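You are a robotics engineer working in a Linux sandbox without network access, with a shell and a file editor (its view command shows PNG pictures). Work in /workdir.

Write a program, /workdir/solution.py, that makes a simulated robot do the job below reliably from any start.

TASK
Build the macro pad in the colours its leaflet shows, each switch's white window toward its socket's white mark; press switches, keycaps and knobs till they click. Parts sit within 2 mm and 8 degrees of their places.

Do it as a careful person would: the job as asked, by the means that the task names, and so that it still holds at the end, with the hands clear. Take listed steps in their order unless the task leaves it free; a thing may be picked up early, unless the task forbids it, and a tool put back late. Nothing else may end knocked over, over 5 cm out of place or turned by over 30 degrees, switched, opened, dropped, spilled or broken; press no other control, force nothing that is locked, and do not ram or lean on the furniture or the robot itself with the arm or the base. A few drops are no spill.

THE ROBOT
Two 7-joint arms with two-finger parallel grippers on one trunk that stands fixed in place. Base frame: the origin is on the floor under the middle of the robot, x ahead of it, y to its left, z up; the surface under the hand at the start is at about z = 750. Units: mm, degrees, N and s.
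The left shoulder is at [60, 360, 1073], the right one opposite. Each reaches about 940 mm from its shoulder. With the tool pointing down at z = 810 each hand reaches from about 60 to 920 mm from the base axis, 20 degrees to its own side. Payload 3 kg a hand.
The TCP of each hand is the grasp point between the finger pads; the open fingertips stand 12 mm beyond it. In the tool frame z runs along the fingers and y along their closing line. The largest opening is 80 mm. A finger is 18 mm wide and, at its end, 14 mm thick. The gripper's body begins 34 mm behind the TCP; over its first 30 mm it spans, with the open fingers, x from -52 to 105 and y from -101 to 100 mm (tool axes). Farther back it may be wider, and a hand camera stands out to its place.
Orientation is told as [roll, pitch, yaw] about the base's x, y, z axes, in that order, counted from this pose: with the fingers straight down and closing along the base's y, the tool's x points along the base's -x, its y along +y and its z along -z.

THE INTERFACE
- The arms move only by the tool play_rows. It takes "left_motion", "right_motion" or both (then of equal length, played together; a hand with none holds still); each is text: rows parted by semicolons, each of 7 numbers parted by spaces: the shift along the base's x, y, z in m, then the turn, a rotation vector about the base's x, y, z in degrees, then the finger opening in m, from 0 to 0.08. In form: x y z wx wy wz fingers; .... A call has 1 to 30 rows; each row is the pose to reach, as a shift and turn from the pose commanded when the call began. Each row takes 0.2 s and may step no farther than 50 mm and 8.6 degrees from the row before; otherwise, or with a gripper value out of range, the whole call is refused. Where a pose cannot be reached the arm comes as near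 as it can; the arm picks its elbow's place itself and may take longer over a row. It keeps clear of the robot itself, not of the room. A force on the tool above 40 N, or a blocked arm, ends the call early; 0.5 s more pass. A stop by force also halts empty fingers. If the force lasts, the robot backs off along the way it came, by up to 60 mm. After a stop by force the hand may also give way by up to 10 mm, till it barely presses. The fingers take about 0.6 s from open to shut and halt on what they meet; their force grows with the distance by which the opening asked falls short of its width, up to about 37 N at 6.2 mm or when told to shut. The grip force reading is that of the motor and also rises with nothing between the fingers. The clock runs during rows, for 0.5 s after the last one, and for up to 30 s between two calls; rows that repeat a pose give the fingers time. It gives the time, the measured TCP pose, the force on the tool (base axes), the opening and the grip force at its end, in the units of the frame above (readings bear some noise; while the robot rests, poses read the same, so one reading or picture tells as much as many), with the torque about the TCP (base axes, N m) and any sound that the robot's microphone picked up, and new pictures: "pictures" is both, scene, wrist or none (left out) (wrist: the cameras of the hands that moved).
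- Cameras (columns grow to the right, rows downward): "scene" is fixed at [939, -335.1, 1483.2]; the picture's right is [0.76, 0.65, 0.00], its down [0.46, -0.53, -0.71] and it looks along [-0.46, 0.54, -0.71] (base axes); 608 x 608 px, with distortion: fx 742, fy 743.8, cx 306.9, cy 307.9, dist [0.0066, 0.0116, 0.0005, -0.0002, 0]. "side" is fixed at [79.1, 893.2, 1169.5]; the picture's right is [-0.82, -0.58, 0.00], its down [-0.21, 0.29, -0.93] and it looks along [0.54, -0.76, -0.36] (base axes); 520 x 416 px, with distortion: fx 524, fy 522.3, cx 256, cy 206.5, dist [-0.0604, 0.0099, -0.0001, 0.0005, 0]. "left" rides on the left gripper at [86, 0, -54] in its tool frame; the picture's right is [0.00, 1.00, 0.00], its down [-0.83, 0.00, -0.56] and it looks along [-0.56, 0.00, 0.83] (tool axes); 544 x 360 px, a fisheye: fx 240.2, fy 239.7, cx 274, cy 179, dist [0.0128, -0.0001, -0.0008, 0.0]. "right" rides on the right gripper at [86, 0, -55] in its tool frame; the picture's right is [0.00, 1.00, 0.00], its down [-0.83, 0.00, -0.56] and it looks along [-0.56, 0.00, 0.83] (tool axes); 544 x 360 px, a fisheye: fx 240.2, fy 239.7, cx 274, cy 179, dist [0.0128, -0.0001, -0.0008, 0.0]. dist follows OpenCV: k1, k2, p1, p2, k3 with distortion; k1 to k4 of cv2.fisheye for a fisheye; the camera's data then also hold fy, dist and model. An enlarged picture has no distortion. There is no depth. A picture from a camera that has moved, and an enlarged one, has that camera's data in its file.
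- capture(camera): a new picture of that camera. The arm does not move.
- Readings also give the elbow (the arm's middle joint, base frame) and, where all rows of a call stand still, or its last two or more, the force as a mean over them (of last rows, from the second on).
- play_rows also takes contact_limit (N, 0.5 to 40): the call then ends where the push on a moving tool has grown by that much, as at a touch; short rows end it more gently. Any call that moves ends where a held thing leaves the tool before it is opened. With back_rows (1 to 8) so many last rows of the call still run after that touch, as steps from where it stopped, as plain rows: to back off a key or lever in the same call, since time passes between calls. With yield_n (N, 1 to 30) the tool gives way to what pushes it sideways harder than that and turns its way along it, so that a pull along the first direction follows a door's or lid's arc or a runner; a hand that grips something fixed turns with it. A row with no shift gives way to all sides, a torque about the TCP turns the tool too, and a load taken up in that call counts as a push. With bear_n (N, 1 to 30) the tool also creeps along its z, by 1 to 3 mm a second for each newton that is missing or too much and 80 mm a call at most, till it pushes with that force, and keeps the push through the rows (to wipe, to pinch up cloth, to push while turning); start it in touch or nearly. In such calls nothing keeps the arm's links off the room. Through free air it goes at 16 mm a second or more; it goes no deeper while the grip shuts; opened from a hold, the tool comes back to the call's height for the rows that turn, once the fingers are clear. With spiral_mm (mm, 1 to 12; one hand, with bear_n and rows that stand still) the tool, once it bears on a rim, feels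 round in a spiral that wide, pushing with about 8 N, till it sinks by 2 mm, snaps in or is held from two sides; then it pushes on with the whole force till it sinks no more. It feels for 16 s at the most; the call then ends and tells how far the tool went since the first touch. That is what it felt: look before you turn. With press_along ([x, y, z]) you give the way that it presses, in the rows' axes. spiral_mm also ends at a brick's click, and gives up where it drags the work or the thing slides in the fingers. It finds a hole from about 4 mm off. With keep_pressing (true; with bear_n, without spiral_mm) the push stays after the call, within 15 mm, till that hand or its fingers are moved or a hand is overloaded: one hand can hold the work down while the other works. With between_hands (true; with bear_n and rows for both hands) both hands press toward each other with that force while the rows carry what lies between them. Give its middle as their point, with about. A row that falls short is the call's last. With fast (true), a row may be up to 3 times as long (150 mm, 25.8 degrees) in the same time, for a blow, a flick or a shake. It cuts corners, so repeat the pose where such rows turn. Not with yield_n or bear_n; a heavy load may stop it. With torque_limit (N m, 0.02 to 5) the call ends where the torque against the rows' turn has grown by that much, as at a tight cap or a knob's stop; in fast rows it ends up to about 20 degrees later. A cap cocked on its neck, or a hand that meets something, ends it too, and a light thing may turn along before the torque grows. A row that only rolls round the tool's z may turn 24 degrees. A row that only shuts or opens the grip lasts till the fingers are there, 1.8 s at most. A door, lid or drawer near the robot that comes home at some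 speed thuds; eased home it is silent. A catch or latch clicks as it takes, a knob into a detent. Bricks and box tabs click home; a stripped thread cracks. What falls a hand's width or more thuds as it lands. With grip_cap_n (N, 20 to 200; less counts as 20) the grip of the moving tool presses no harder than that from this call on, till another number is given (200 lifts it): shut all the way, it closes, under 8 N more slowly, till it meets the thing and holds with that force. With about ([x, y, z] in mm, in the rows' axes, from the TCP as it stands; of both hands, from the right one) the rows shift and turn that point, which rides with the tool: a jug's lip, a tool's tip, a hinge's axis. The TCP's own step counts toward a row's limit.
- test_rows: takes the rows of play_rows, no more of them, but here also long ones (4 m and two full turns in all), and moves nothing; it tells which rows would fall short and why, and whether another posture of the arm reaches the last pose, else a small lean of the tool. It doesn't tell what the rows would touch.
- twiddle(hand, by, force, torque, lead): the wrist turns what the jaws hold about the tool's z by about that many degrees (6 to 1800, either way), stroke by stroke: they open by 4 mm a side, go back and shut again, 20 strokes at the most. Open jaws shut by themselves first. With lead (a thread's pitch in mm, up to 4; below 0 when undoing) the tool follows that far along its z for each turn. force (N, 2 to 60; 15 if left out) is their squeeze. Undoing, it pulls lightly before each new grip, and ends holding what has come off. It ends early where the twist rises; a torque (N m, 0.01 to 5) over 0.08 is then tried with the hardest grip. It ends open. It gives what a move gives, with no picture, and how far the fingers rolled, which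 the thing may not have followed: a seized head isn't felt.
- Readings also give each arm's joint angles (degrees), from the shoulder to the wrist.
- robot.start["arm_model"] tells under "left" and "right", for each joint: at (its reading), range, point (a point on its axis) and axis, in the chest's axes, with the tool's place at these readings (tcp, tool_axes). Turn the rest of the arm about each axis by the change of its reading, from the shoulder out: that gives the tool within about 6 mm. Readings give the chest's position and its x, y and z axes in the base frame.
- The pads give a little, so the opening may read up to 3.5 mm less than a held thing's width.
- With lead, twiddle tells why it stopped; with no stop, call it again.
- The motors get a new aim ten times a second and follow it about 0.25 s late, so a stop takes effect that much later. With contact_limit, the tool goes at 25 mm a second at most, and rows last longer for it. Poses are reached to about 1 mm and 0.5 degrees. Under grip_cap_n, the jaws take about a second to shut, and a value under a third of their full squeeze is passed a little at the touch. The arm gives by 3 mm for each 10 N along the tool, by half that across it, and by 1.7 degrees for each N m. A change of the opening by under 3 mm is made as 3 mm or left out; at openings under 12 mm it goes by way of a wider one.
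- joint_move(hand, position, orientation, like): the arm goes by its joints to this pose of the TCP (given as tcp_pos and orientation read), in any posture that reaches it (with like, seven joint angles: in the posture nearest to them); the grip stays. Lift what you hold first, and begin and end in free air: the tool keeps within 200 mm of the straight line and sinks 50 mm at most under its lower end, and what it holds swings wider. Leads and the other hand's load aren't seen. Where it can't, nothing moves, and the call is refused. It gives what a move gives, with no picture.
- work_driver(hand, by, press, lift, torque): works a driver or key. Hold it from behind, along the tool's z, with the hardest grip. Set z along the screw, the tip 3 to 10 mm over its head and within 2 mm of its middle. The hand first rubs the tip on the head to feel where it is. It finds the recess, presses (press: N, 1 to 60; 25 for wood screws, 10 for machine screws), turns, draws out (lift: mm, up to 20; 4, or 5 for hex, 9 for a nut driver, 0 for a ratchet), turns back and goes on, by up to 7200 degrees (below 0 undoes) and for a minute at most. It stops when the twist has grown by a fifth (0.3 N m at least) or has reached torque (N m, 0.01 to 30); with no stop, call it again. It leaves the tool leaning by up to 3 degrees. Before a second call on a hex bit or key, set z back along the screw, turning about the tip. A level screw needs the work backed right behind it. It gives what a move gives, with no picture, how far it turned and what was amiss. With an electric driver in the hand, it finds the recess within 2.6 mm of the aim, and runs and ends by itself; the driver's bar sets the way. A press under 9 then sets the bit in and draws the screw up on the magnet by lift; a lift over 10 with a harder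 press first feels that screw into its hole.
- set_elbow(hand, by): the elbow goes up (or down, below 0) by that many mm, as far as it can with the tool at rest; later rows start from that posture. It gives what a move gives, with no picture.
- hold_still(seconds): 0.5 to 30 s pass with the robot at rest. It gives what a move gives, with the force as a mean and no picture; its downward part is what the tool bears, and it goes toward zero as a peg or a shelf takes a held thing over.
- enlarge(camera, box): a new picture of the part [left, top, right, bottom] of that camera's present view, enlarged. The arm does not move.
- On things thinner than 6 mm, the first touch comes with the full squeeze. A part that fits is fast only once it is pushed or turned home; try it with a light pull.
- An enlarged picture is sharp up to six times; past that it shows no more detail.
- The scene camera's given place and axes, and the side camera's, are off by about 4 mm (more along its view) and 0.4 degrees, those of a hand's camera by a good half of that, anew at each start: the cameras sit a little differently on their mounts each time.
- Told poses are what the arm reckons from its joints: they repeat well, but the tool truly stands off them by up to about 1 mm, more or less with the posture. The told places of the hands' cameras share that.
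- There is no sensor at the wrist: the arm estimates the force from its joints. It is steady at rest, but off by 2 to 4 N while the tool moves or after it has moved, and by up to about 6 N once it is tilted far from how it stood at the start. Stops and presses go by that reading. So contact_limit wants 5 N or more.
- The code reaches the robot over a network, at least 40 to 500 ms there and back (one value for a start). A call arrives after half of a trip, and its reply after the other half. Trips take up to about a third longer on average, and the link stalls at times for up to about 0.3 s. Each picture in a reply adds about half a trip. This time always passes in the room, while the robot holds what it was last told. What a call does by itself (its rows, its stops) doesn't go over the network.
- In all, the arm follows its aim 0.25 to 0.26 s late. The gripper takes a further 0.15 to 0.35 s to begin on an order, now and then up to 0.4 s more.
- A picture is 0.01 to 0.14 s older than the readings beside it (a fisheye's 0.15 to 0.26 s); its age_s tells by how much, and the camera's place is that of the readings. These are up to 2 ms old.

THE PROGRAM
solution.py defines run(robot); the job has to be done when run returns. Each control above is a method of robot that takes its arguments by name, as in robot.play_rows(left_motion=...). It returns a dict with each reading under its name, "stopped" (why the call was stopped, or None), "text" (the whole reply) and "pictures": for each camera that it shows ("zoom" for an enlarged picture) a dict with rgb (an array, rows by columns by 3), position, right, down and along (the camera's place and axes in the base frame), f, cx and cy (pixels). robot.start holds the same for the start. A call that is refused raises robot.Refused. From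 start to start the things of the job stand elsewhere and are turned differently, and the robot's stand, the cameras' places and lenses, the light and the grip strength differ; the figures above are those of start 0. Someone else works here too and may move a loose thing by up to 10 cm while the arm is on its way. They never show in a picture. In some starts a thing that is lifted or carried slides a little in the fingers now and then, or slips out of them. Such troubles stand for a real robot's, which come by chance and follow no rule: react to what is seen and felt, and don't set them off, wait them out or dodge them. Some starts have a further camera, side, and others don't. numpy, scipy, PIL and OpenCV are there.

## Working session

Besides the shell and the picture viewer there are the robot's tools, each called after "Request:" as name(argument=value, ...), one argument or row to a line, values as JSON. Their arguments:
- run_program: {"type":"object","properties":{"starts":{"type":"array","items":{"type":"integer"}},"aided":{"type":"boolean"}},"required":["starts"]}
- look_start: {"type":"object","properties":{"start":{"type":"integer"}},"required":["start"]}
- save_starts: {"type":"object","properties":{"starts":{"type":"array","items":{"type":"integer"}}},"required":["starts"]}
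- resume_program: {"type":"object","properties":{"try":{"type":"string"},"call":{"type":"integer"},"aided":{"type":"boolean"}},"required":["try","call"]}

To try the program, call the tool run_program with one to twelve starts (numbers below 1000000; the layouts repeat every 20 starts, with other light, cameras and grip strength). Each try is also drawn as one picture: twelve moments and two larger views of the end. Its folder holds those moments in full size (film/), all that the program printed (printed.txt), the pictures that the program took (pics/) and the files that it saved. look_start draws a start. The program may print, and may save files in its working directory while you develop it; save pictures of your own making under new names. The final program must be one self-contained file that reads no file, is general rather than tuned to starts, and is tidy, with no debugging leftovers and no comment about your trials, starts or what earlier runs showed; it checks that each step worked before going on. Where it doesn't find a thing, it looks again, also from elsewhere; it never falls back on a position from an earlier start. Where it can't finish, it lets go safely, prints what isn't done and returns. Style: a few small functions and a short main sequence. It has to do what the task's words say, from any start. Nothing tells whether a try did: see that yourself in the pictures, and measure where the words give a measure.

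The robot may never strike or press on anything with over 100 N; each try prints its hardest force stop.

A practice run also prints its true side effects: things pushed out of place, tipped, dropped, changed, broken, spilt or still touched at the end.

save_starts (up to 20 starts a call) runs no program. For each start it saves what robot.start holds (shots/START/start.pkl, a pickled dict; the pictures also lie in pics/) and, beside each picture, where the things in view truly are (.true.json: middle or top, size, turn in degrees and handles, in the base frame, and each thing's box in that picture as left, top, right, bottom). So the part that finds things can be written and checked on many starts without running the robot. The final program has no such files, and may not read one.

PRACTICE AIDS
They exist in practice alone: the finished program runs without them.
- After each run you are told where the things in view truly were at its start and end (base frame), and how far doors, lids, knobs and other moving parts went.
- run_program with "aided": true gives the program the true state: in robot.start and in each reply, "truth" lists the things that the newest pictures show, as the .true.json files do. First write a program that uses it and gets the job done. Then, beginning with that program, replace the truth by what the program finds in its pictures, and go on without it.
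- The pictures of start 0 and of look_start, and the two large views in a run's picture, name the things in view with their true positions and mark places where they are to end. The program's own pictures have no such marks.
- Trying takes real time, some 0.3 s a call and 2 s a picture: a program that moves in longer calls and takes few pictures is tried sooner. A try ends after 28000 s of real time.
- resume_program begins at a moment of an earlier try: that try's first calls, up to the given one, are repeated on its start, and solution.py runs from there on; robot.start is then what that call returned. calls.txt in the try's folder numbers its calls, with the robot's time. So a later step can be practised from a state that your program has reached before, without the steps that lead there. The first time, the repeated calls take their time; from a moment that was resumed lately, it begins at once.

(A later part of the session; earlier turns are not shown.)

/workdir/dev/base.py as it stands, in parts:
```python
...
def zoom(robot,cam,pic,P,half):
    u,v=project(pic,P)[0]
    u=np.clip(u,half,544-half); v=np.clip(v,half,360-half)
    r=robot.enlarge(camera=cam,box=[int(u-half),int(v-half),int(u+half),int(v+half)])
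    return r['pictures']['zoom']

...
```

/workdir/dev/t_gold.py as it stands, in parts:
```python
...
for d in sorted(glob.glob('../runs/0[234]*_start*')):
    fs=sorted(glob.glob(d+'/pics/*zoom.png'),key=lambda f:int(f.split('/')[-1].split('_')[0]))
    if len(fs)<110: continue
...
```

View /workdir/dev/m.png

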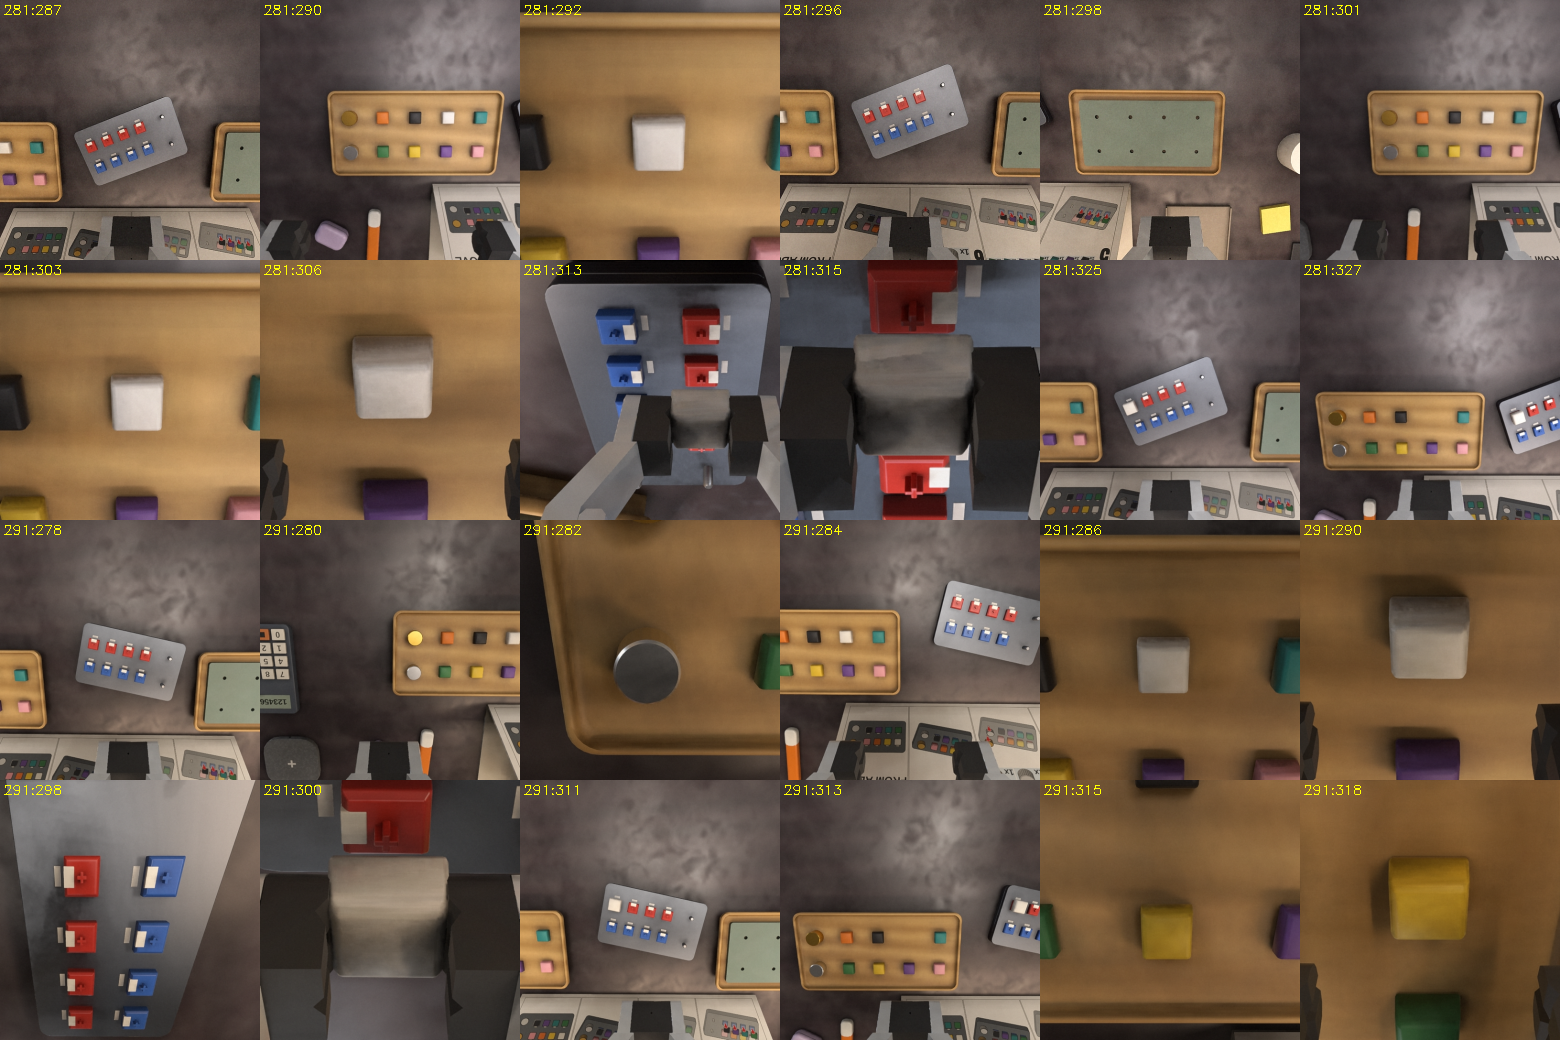

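```bash
cd /workdir/dev && python - <<'E'
import cv2,numpy as np
T=[]
for s in (283,289,291):
    im=cv2.imread(f'/workdir/runs/050_start{s}/film.png'); print(im.shape)
    T.append(im)
h=T[0].shape[0]
cv2.imwrite('m.png',T[0]); cv2.imwrite('m2.png',T[1]); cv2.imwrite('m3.png',T[2])
E
```

```text
(1000, 1280, 3)
(1000, 1280, 3)
(1000, 1280, 3)
```

View /workdir/dev/m.png

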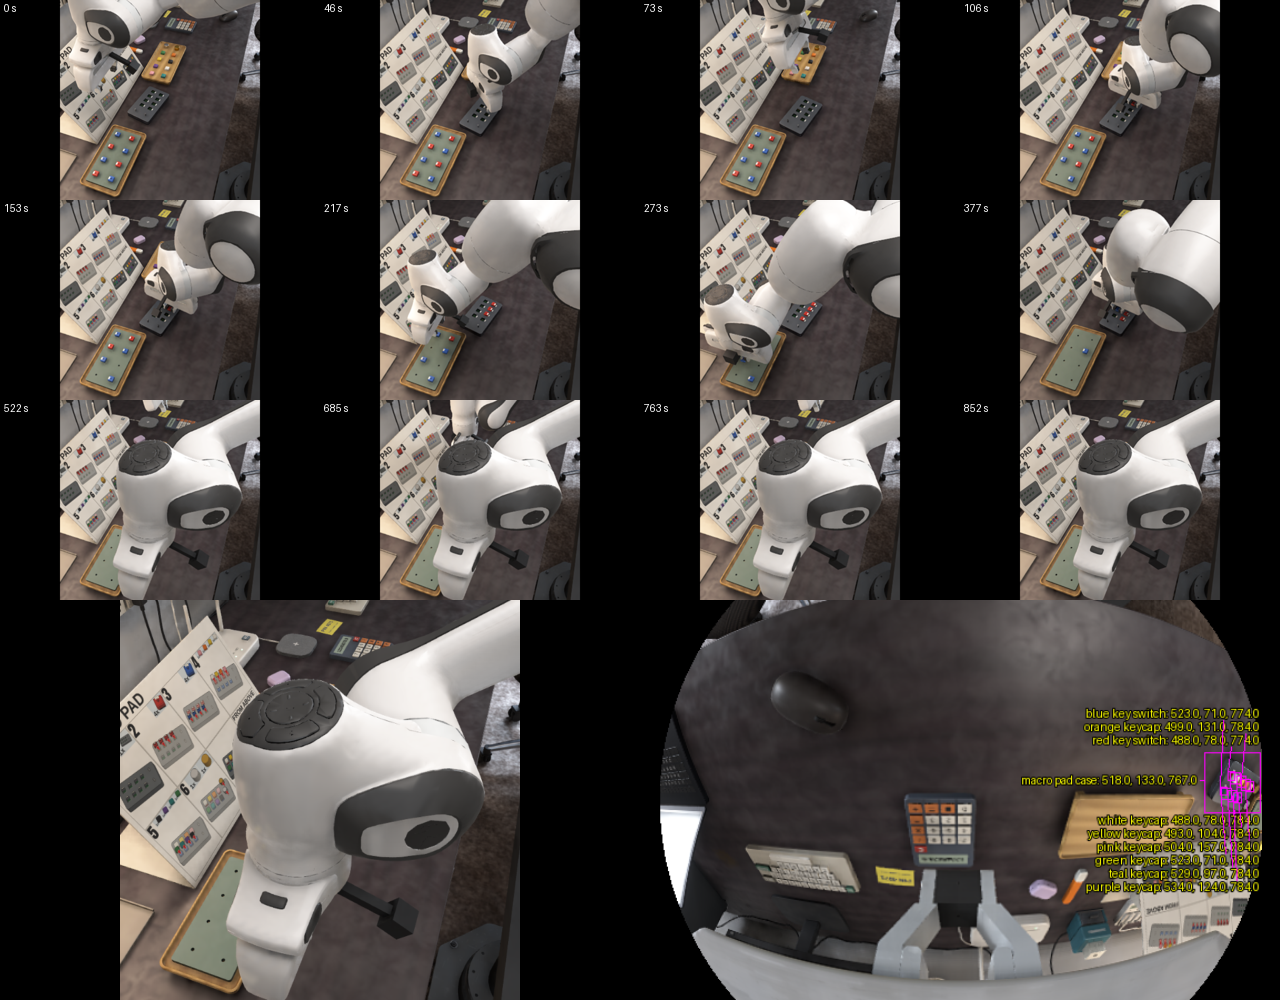

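View /workdir/dev/m2.png

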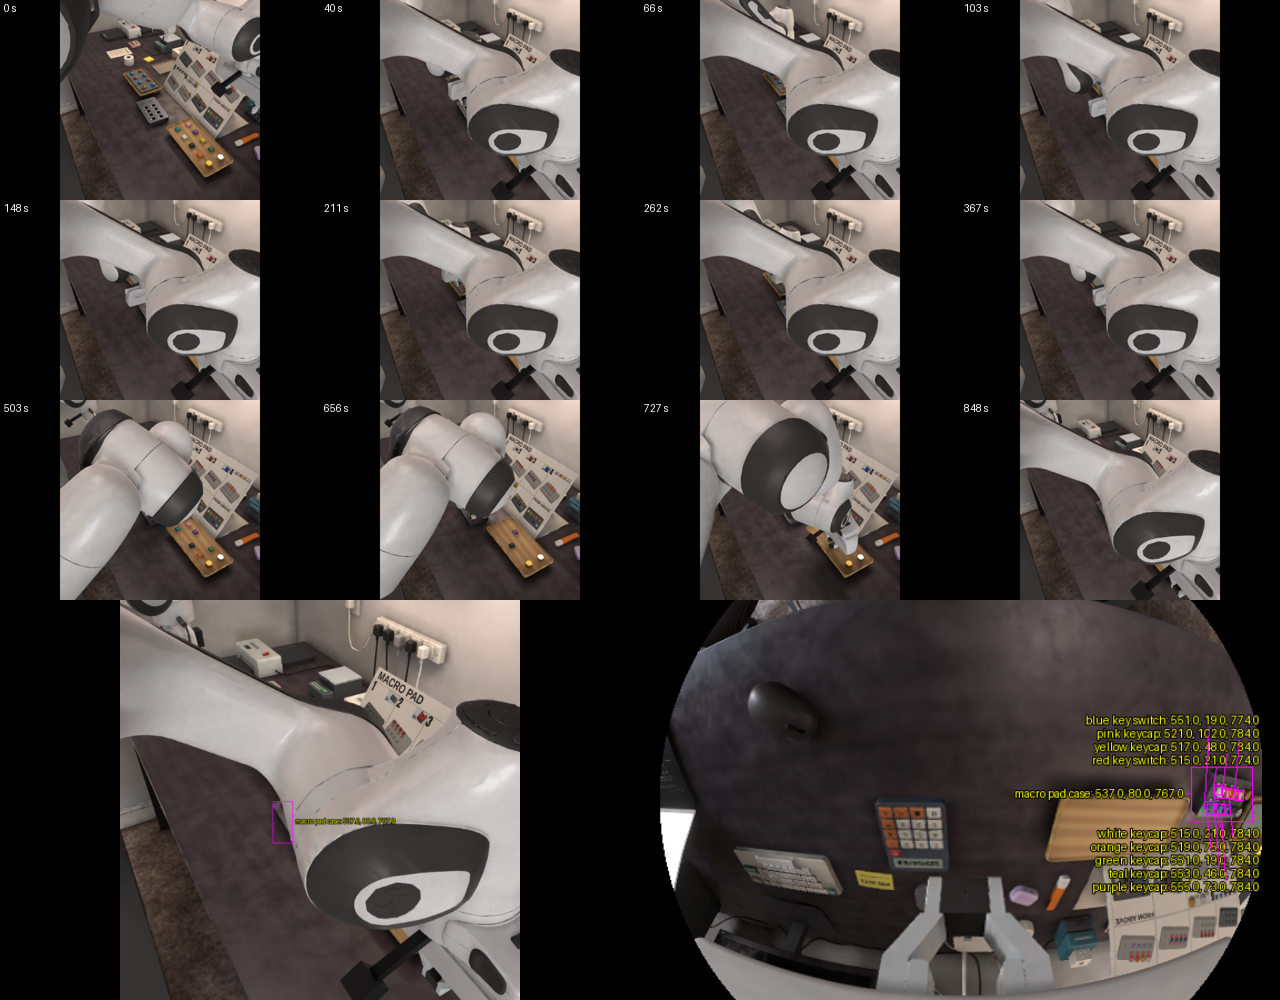

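View /workdir/dev/m3.png

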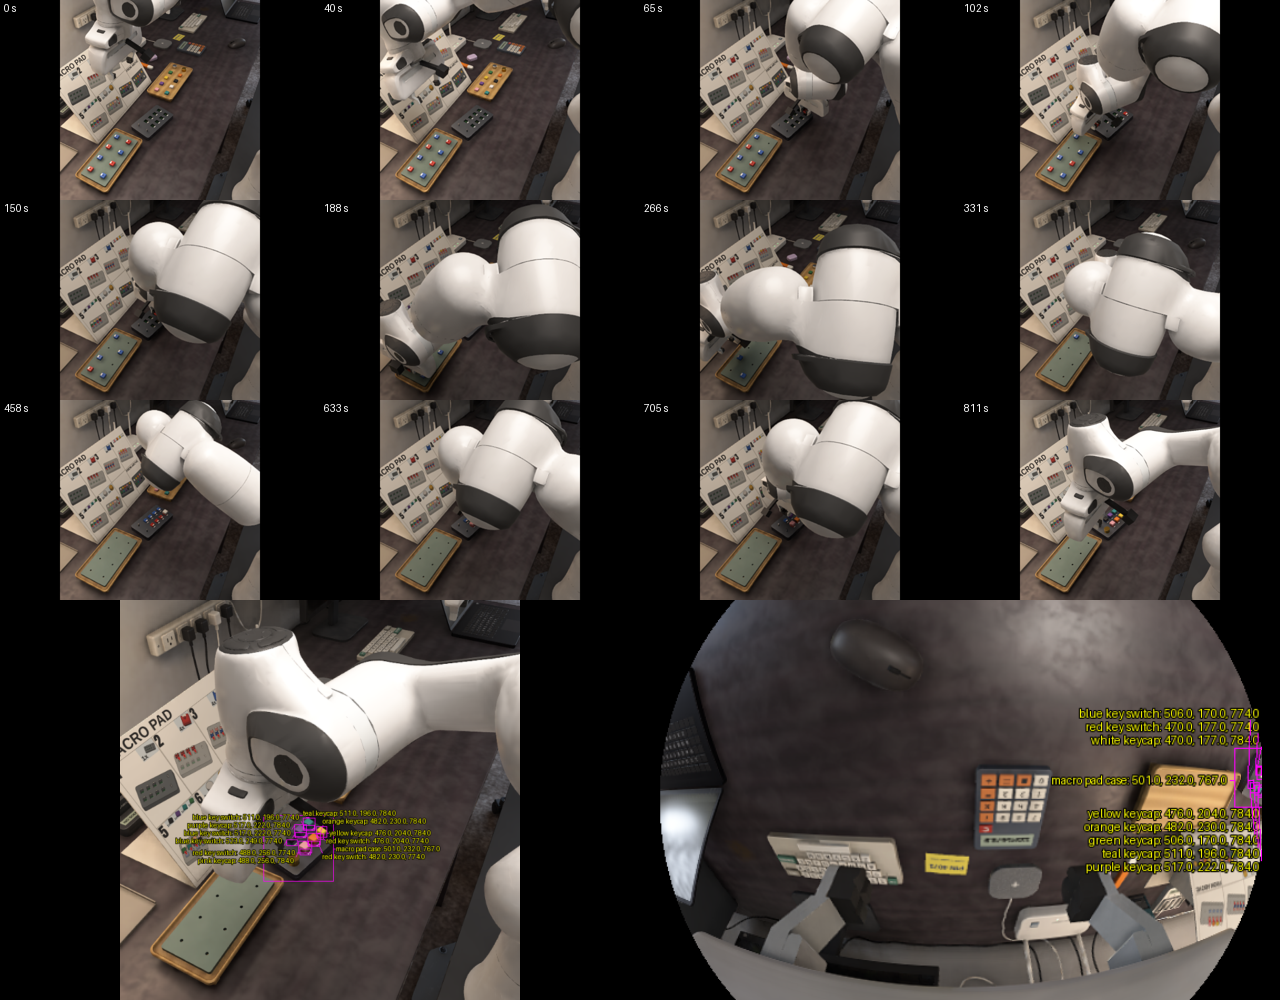

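```bash
cd /workdir && cmp solution.py dev/solution_v58_final.py && for s in 283 289 291; do tail -n1 runs/050_start$s/calls.txt; done
cat > dev/look_only.py <<'E'
import numpy as np
def run(robot):
    case=None; pics={}
    for cam in ("left","right","scene"):
        r=robot.capture(camera=cam); pics[cam]=r["pictures"][cam]
        for t in r.get("truth") or []:
            if "case" in str(t.get("name","")): case=t
    print(case)
    p=np.array(case.get("top") or case.get("middle"),float) if case else np.array([520.,140,767])
    for cam,pic in pics.items():
        d=p-np.array(pic["position"]); x,y,z=(d@np.array(pic[k]) for k in ("right","down","along"))
        rr=np.hypot(x,y); k=1/z if cam=="scene" else np.arctan2(rr,z)/rr
        u,v=pic["cx"]+pic["f"]*k*x,pic["cy"]+pic["f"]*k*y
        H,W=pic["rgb"].shape[:2]; h=pic["f"]*130/np.linalg.norm(d)
        box=[int(max(0,u-h)),int(max(0,v-h)),int(min(W,u+h)),int(min(H,v+h))]
        try: robot.enlarge(camera=cam,box=box)
        except robot.Refused as e: print(cam,e)
E
cp dev/look_only.py solution.py
```

```text
537 851.6 s play_rows
524 847.7 s play_rows
501 811.0 s play_rows
```

Request:
resume_program(
  try="050_start283",
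  call=537,
  aided=true,
)

```text
start 283: the program ran to its end; ended at 852 s after 6 calls; force stops 1, the hardest at 40 N; side effects: none; picture: runs/051_start283/film.png
truly, at the start (base frame, mm): macro pad case middle [580.0, 100.0, 767.0], turned 79.0 degrees; red key switch middle [621.0, 430.0, 788.0], turned -90.0 degrees; white keycap middle [575.0, -104.0, 779.0], turned -89.0 degrees; red key switch middle [569.0, 380.0, 788.0], turned -90.0 degrees; yellow keycap middle [627.0, -153.0, 779.0], turned -89.0 degrees; red key switch middle [621.0, 330.0, 788.0], turned -90.0 degrees; orange keycap middle [576.0, -202.0, 779.0], turned -89.0 degrees; red key switch middle [569.0, 280.0, 788.0], turned -90.0 degrees; pink keycap middle [626.0, -55.0, 779.0], turned -89.0 degrees; blue key switch middle [569.0, 430.0, 788.0], turned -90.0 degrees; green keycap middle [628.0, -202.0, 779.0], turned -89.0 degrees; blue key switch middle [621.0, 380.0, 788.0], turned -90.0 degrees; teal keycap middle [574.0, -55.0, 779.0], turned -89.0 degrees; blue key switch middle [569.0, 330.0, 788.0], turned -90.0 degrees; purple keycap middle [627.0, -104.0, 779.0], turned -89.0 degrees; blue key switch middle [621.0, 280.0, 788.0], turned -90.0 degrees
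truly, at the end (base frame, mm): macro pad case middle [518.0, 133.0, 767.0], turned 78.0 degrees; red key switch middle [488.0, 78.0, 774.0], turned 78.0 degrees; white keycap middle [488.0, 78.0, 784.0], turned -12.0 degrees; red key switch middle [493.0, 104.0, 774.0], turned 78.0 degrees; yellow keycap middle [493.0, 104.0, 784.0], turned -102.0 degrees; red key switch middle [499.0, 131.0, 774.0], turned 78.0 degrees; orange keycap middle [499.0, 131.0, 784.0], turned -102.0 degrees; red key switch middle [504.0, 157.0, 774.0], turned 78.0 degrees; pink keycap middle [504.0, 157.0, 784.0], turned -12.0 degrees; blue key switch middle [529.0, 97.0, 774.0], turned 78.0 degrees; green keycap middle [523.0, 71.0, 784.0], turned -102.0 degrees; blue key switch middle [523.0, 71.0, 774.0], turned 78.0 degrees; teal keycap middle [529.0, 97.0, 784.0], turned -102.0 degrees; blue key switch middle [539.0, 150.0, 774.0], turned 79.0 degrees; purple keycap middle [534.0, 124.0, 784.0], turned -12.0 degrees; blue key switch middle [534.0, 124.0, 774.0], turned 78.0 degrees
{'name': 'macro pad case', 'centre': [518.0, 133.0, 767.0], 'size': [160.0, 95.0, 34.0], 'yaw': 78.0, 'tilt': 0, 'foot_top_z': [750.0, 784.0]}
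```

Request:
resume_program(
  try="050_start289",
  call=524,
  aided=true,
)

```text
start 289: the program ran to its end; ended at 849 s after 6 calls; force stops 0; side effects: none; picture: runs/052_start289/film.png
truly, at the start (base frame, mm): macro pad case middle [537.0, 80.0, 767.0], turned 86.0 degrees; red key switch middle [621.0, 380.0, 788.0], turned -90.0 degrees; white keycap middle [569.0, -136.0, 779.0], turned -90.0 degrees; red key switch middle [569.0, 330.0, 788.0], turned -90.0 degrees; yellow keycap middle [621.0, -185.0, 779.0], turned -90.0 degrees; red key switch middle [621.0, 280.0, 788.0], turned -90.0 degrees; orange keycap middle [569.0, -234.0, 779.0], turned -90.0 degrees; red key switch middle [569.0, 230.0, 788.0], turned -90.0 degrees; pink keycap middle [621.0, -87.0, 779.0], turned -90.0 degrees; blue key switch middle [569.0, 380.0, 788.0], turned -90.0 degrees; green keycap middle [621.0, -234.0, 779.0], turned -90.0 degrees; blue key switch middle [621.0, 330.0, 788.0], turned -90.0 degrees; teal keycap middle [569.0, -87.0, 779.0], turned -90.0 degrees; blue key switch middle [569.0, 280.0, 788.0], turned -90.0 degrees; purple keycap middle [621.0, -136.0, 779.0], turned -90.0 degrees; blue key switch middle [621.0, 230.0, 788.0], turned -90.0 degrees
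truly, at the end (base frame, mm): macro pad case middle [537.0, 80.0, 767.0], turned 86.0 degrees; red key switch middle [515.0, 21.0, 774.0], turned 86.0 degrees; white keycap middle [515.0, 21.0, 784.0], turned -4.0 degrees; red key switch middle [517.0, 48.0, 774.0], turned 86.0 degrees; yellow keycap middle [517.0, 48.0, 784.0], turned -4.0 degrees; red key switch middle [519.0, 75.0, 774.0], turned 86.0 degrees; orange keycap middle [519.0, 75.0, 784.0], turned -4.0 degrees; red key switch middle [521.0, 102.0, 774.0], turned 86.0 degrees; pink keycap middle [521.0, 102.0, 784.0], turned -3.0 degrees; blue key switch middle [557.0, 100.0, 774.0], turned 86.0 degrees; green keycap middle [551.0, 19.0, 784.0], turned -4.0 degrees; blue key switch middle [555.0, 73.0, 774.0], turned 86.0 degrees; teal keycap middle [553.0, 46.0, 784.0], turned -94.0 degrees; blue key switch middle [553.0, 46.0, 774.0], turned 86.0 degrees; purple keycap middle [555.0, 73.0, 784.0], turned -4.0 degrees; blue key switch middle [551.0, 19.0, 774.0], turned 86.0 degrees
{'name': 'macro pad case', 'centre': [537.0, 80.0, 767.0], 'size': [160.0, 95.0, 34.0], 'yaw': 86.0, 'tilt': 0, 'foot_top_z': [750.0, 784.0]}
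```

Request:
resume_program(
  try="050_start291",
  call=501,
  aided=true,
)

```text
start 291: the program ran to its end; ended at 812 s after 6 calls; force stops 0; side effects: none; picture: runs/053_start291/film.png
truly, at the start (base frame, mm): macro pad case middle [500.0, 233.0, 767.0], turned 77.0 degrees; red key switch middle [571.0, 530.0, 788.0], turned -90.0 degrees; white keycap middle [519.0, 14.0, 779.0], turned -90.0 degrees; red key switch middle [519.0, 480.0, 788.0], turned -90.0 degrees; yellow keycap middle [571.0, -35.0, 779.0], turned -90.0 degrees; red key switch middle [571.0, 430.0, 788.0], turned -90.0 degrees; orange keycap middle [519.0, -84.0, 779.0], turned -90.0 degrees; red key switch middle [519.0, 380.0, 788.0], turned -90.0 degrees; pink keycap middle [571.0, 63.0, 779.0], turned -90.0 degrees; blue key switch middle [519.0, 530.0, 788.0], turned -90.0 degrees; green keycap middle [571.0, -84.0, 779.0], turned -90.0 degrees; blue key switch middle [571.0, 480.0, 788.0], turned -90.0 degrees; teal keycap middle [519.0, 63.0, 779.0], turned -90.0 degrees; blue key switch middle [519.0, 430.0, 788.0], turned -90.0 degrees; purple keycap middle [571.0, 14.0, 779.0], turned -90.0 degrees; blue key switch middle [571.0, 380.0, 788.0], turned -90.0 degrees
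truly, at the end (base frame, mm): macro pad case middle [501.0, 232.0, 767.0], turned 78.0 degrees; red key switch middle [488.0, 256.0, 774.0], turned 78.0 degrees; white keycap middle [470.0, 177.0, 784.0], turned 167.0 degrees; red key switch middle [482.0, 230.0, 774.0], turned 78.0 degrees; yellow keycap middle [476.0, 204.0, 784.0], turned -102.0 degrees; red key switch middle [476.0, 204.0, 774.0], turned 77.0 degrees; orange keycap middle [482.0, 230.0, 784.0], turned -102.0 degrees; red key switch middle [470.0, 177.0, 774.0], turned 78.0 degrees; pink keycap middle [488.0, 256.0, 784.0], turned -102.0 degrees; blue key switch middle [517.0, 222.0, 774.0], turned 78.0 degrees; green keycap middle [506.0, 170.0, 784.0], turned -102.0 degrees; blue key switch middle [511.0, 196.0, 774.0], turned 78.0 degrees; teal keycap middle [511.0, 196.0, 784.0], turned -102.0 degrees; blue key switch middle [506.0, 170.0, 774.0], turned 78.0 degrees; purple keycap middle [517.0, 222.0, 784.0], turned 168.0 degrees; blue key switch middle [523.0, 249.0, 774.0], turned 78.0 degrees
{'name': 'macro pad case', 'centre': [501.0, 232.0, 767.0], 'size': [160.0, 95.0, 34.0], 'yaw': 78.0, 'tilt': 0, 'foot_top_z': [750.0, 784.0]}
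```

```bash
cd /workdir && cp dev/solution_v58_final.py solution.py && md5sum solution.py runs/050_start280/solution.py && python -c "import ast;ast.parse(open('solution.py').read());print('parses')"; ls runs/05[123]_*/pics
cd dev && python - <<'E'
import cv2,glob,numpy as np
rows=[]
for d in sorted(glob.glob('/workdir/runs/05[123]_start*')):
    fs=sorted(glob.glob(d+'/pics/*zoom.png'),key=lambda f:int(f.split('/')[-1].split('_')[0]))[-3:]
    T=[]
    for f in fs:
        im=cv2.imread(f); k=460/max(im.shape[:2]); im=cv2.resize(im,None,fx=k,fy=k,interpolation=cv2.INTER_AREA)
        t=np.zeros((460,460,3),np.uint8); t[:im.shape[0],:im.shape[1]]=im[:460,:460]; t=np.uint8(255*(t/255)**.7); cv2.putText(t,d[-3:],(5,18),0,.6,(0,255,255)); T.append(t)
    T+=[np.zeros((460,460,3),np.uint8)]*(3-len(T))
    rows.append(np.hstack(T))
cv2.imwrite('m.png',np.vstack(rows))
E
```

```text
1794207202c1f32e7fd80ae2ed0e3c66  solution.py
1794207202c1f32e7fd80ae2ed0e3c66  runs/050_start280/solution.py
parses
runs/051_start283/pics:
592_left.json
592_left.png
593_right.json
593_right.png
594_scene.json
594_scene.png
595_zoom.json
595_zoom.png
596_zoom.json
596_zoom.png
597_zoom.json
597_zoom.png

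runs/052_start289/pics:
579_left.json
579_left.png
580_right.json
580_right.png
581_scene.json
581_scene.png
582_zoom.json
582_zoom.png
583_zoom.json
583_zoom.png
584_zoom.json
584_zoom.png

runs/053_start291/pics:
555_left.json
555_left.png
556_right.json
556_right.png
557_scene.json
557_scene.png
558_zoom.json
558_zoom.png
559_zoom.json
559_zoom.png
560_zoom.json
560_zoom.png
```

View /workdir/dev/m.png

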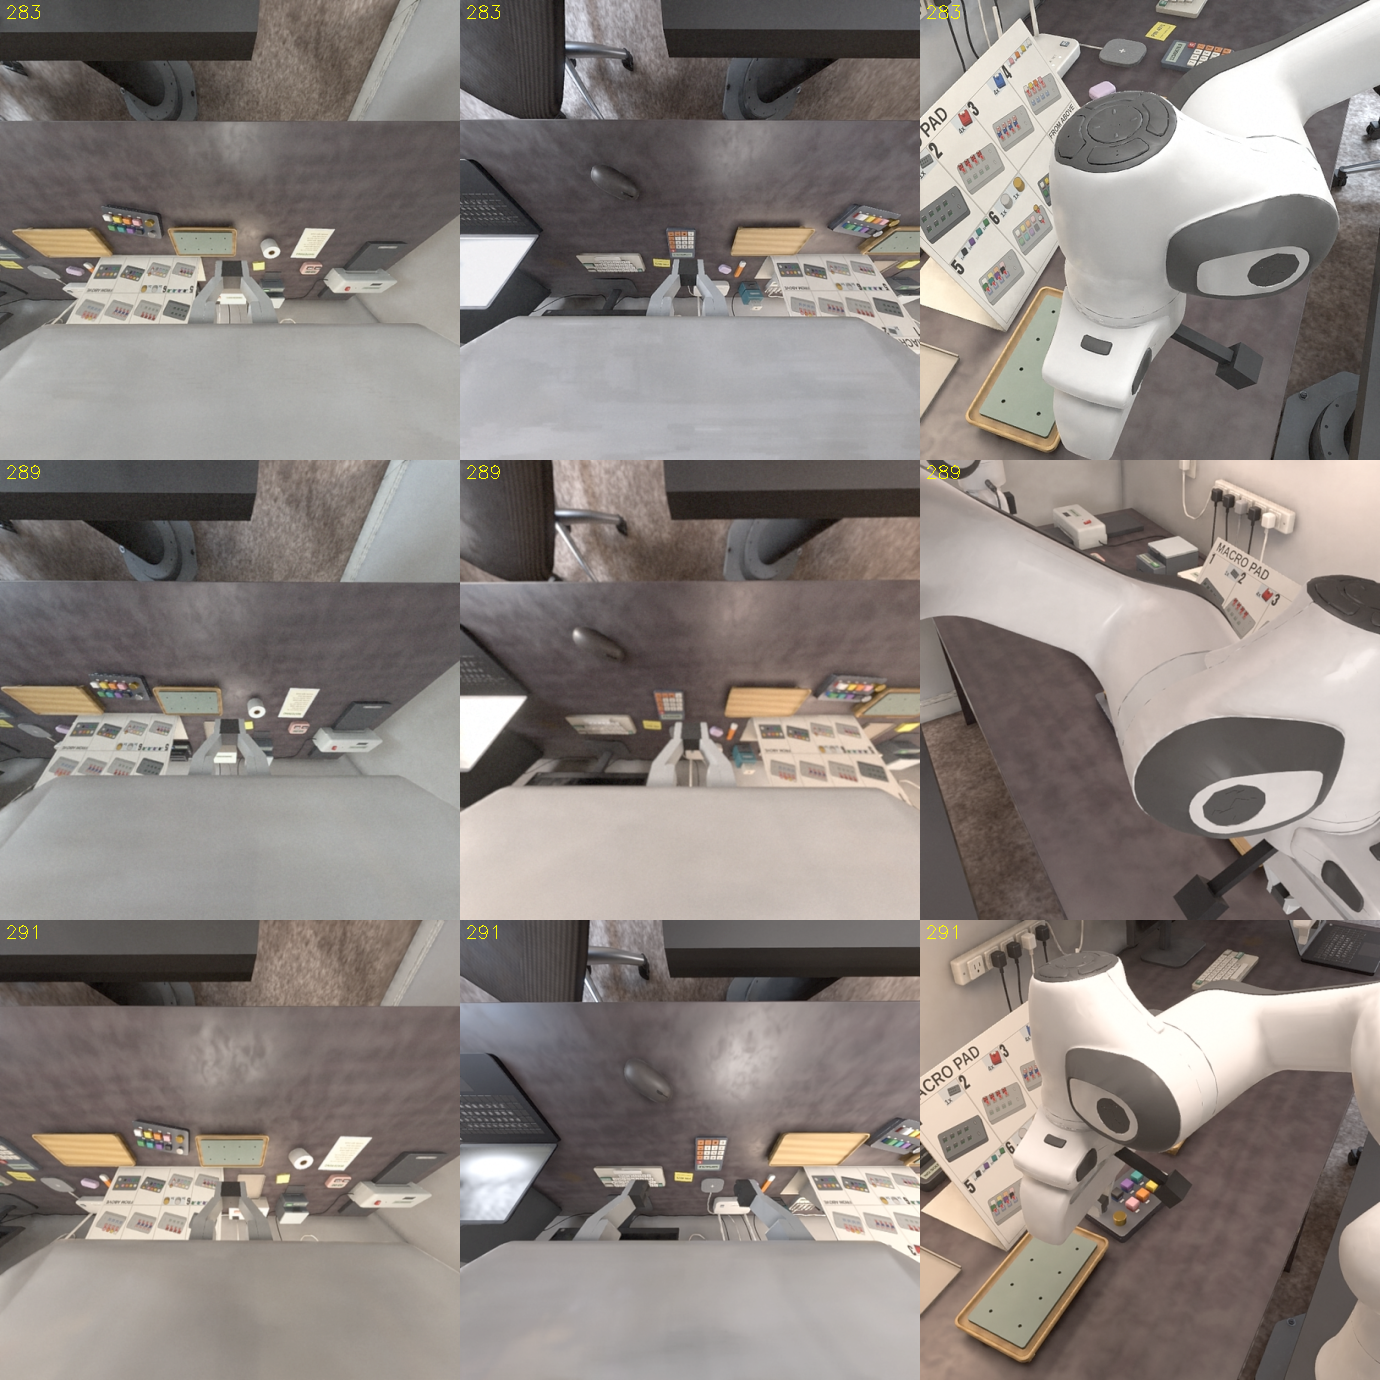

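```bash
cd /workdir/dev && python - <<'E'
import cv2,glob,numpy as np
T=[]
for f,(u,v) in (('051_start283/pics/595_zoom.png',(132,222)),('052_start289/pics/582_zoom.png',(120,228)),('053_start291/pics/558_zoom.png',(162,217))):
    im=cv2.imread('/workdir/runs/'+f); k=im.shape[1]/460; print(im.shape)
    c=im[int((v-28)*k):int((v+28)*k),int((u-40)*k):int((u+40)*k)]
    c=cv2.resize(c,(560,392),interpolation=cv2.INTER_CUBIC); c=np.uint8(255*(c/255)**.6); cv2.putText(c,f[9:12],(5,18),0,.6,(0,255,255)); T.append(c)
cv2.imwrite('m.png',np.hstack(T))
E
md5sum /workdir/solution.py
```

```text
(544, 544, 3)
(544, 544, 3)
(544, 544, 3)
1794207202c1f32e7fd80ae2ed0e3c66  /workdir/solution.py
```

View /workdir/dev/m.png

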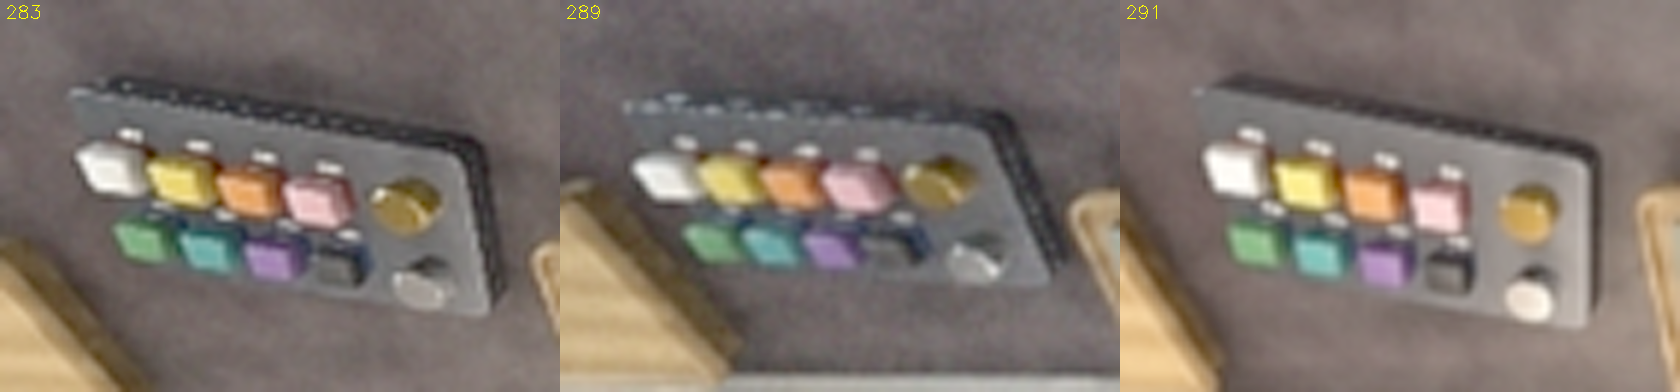

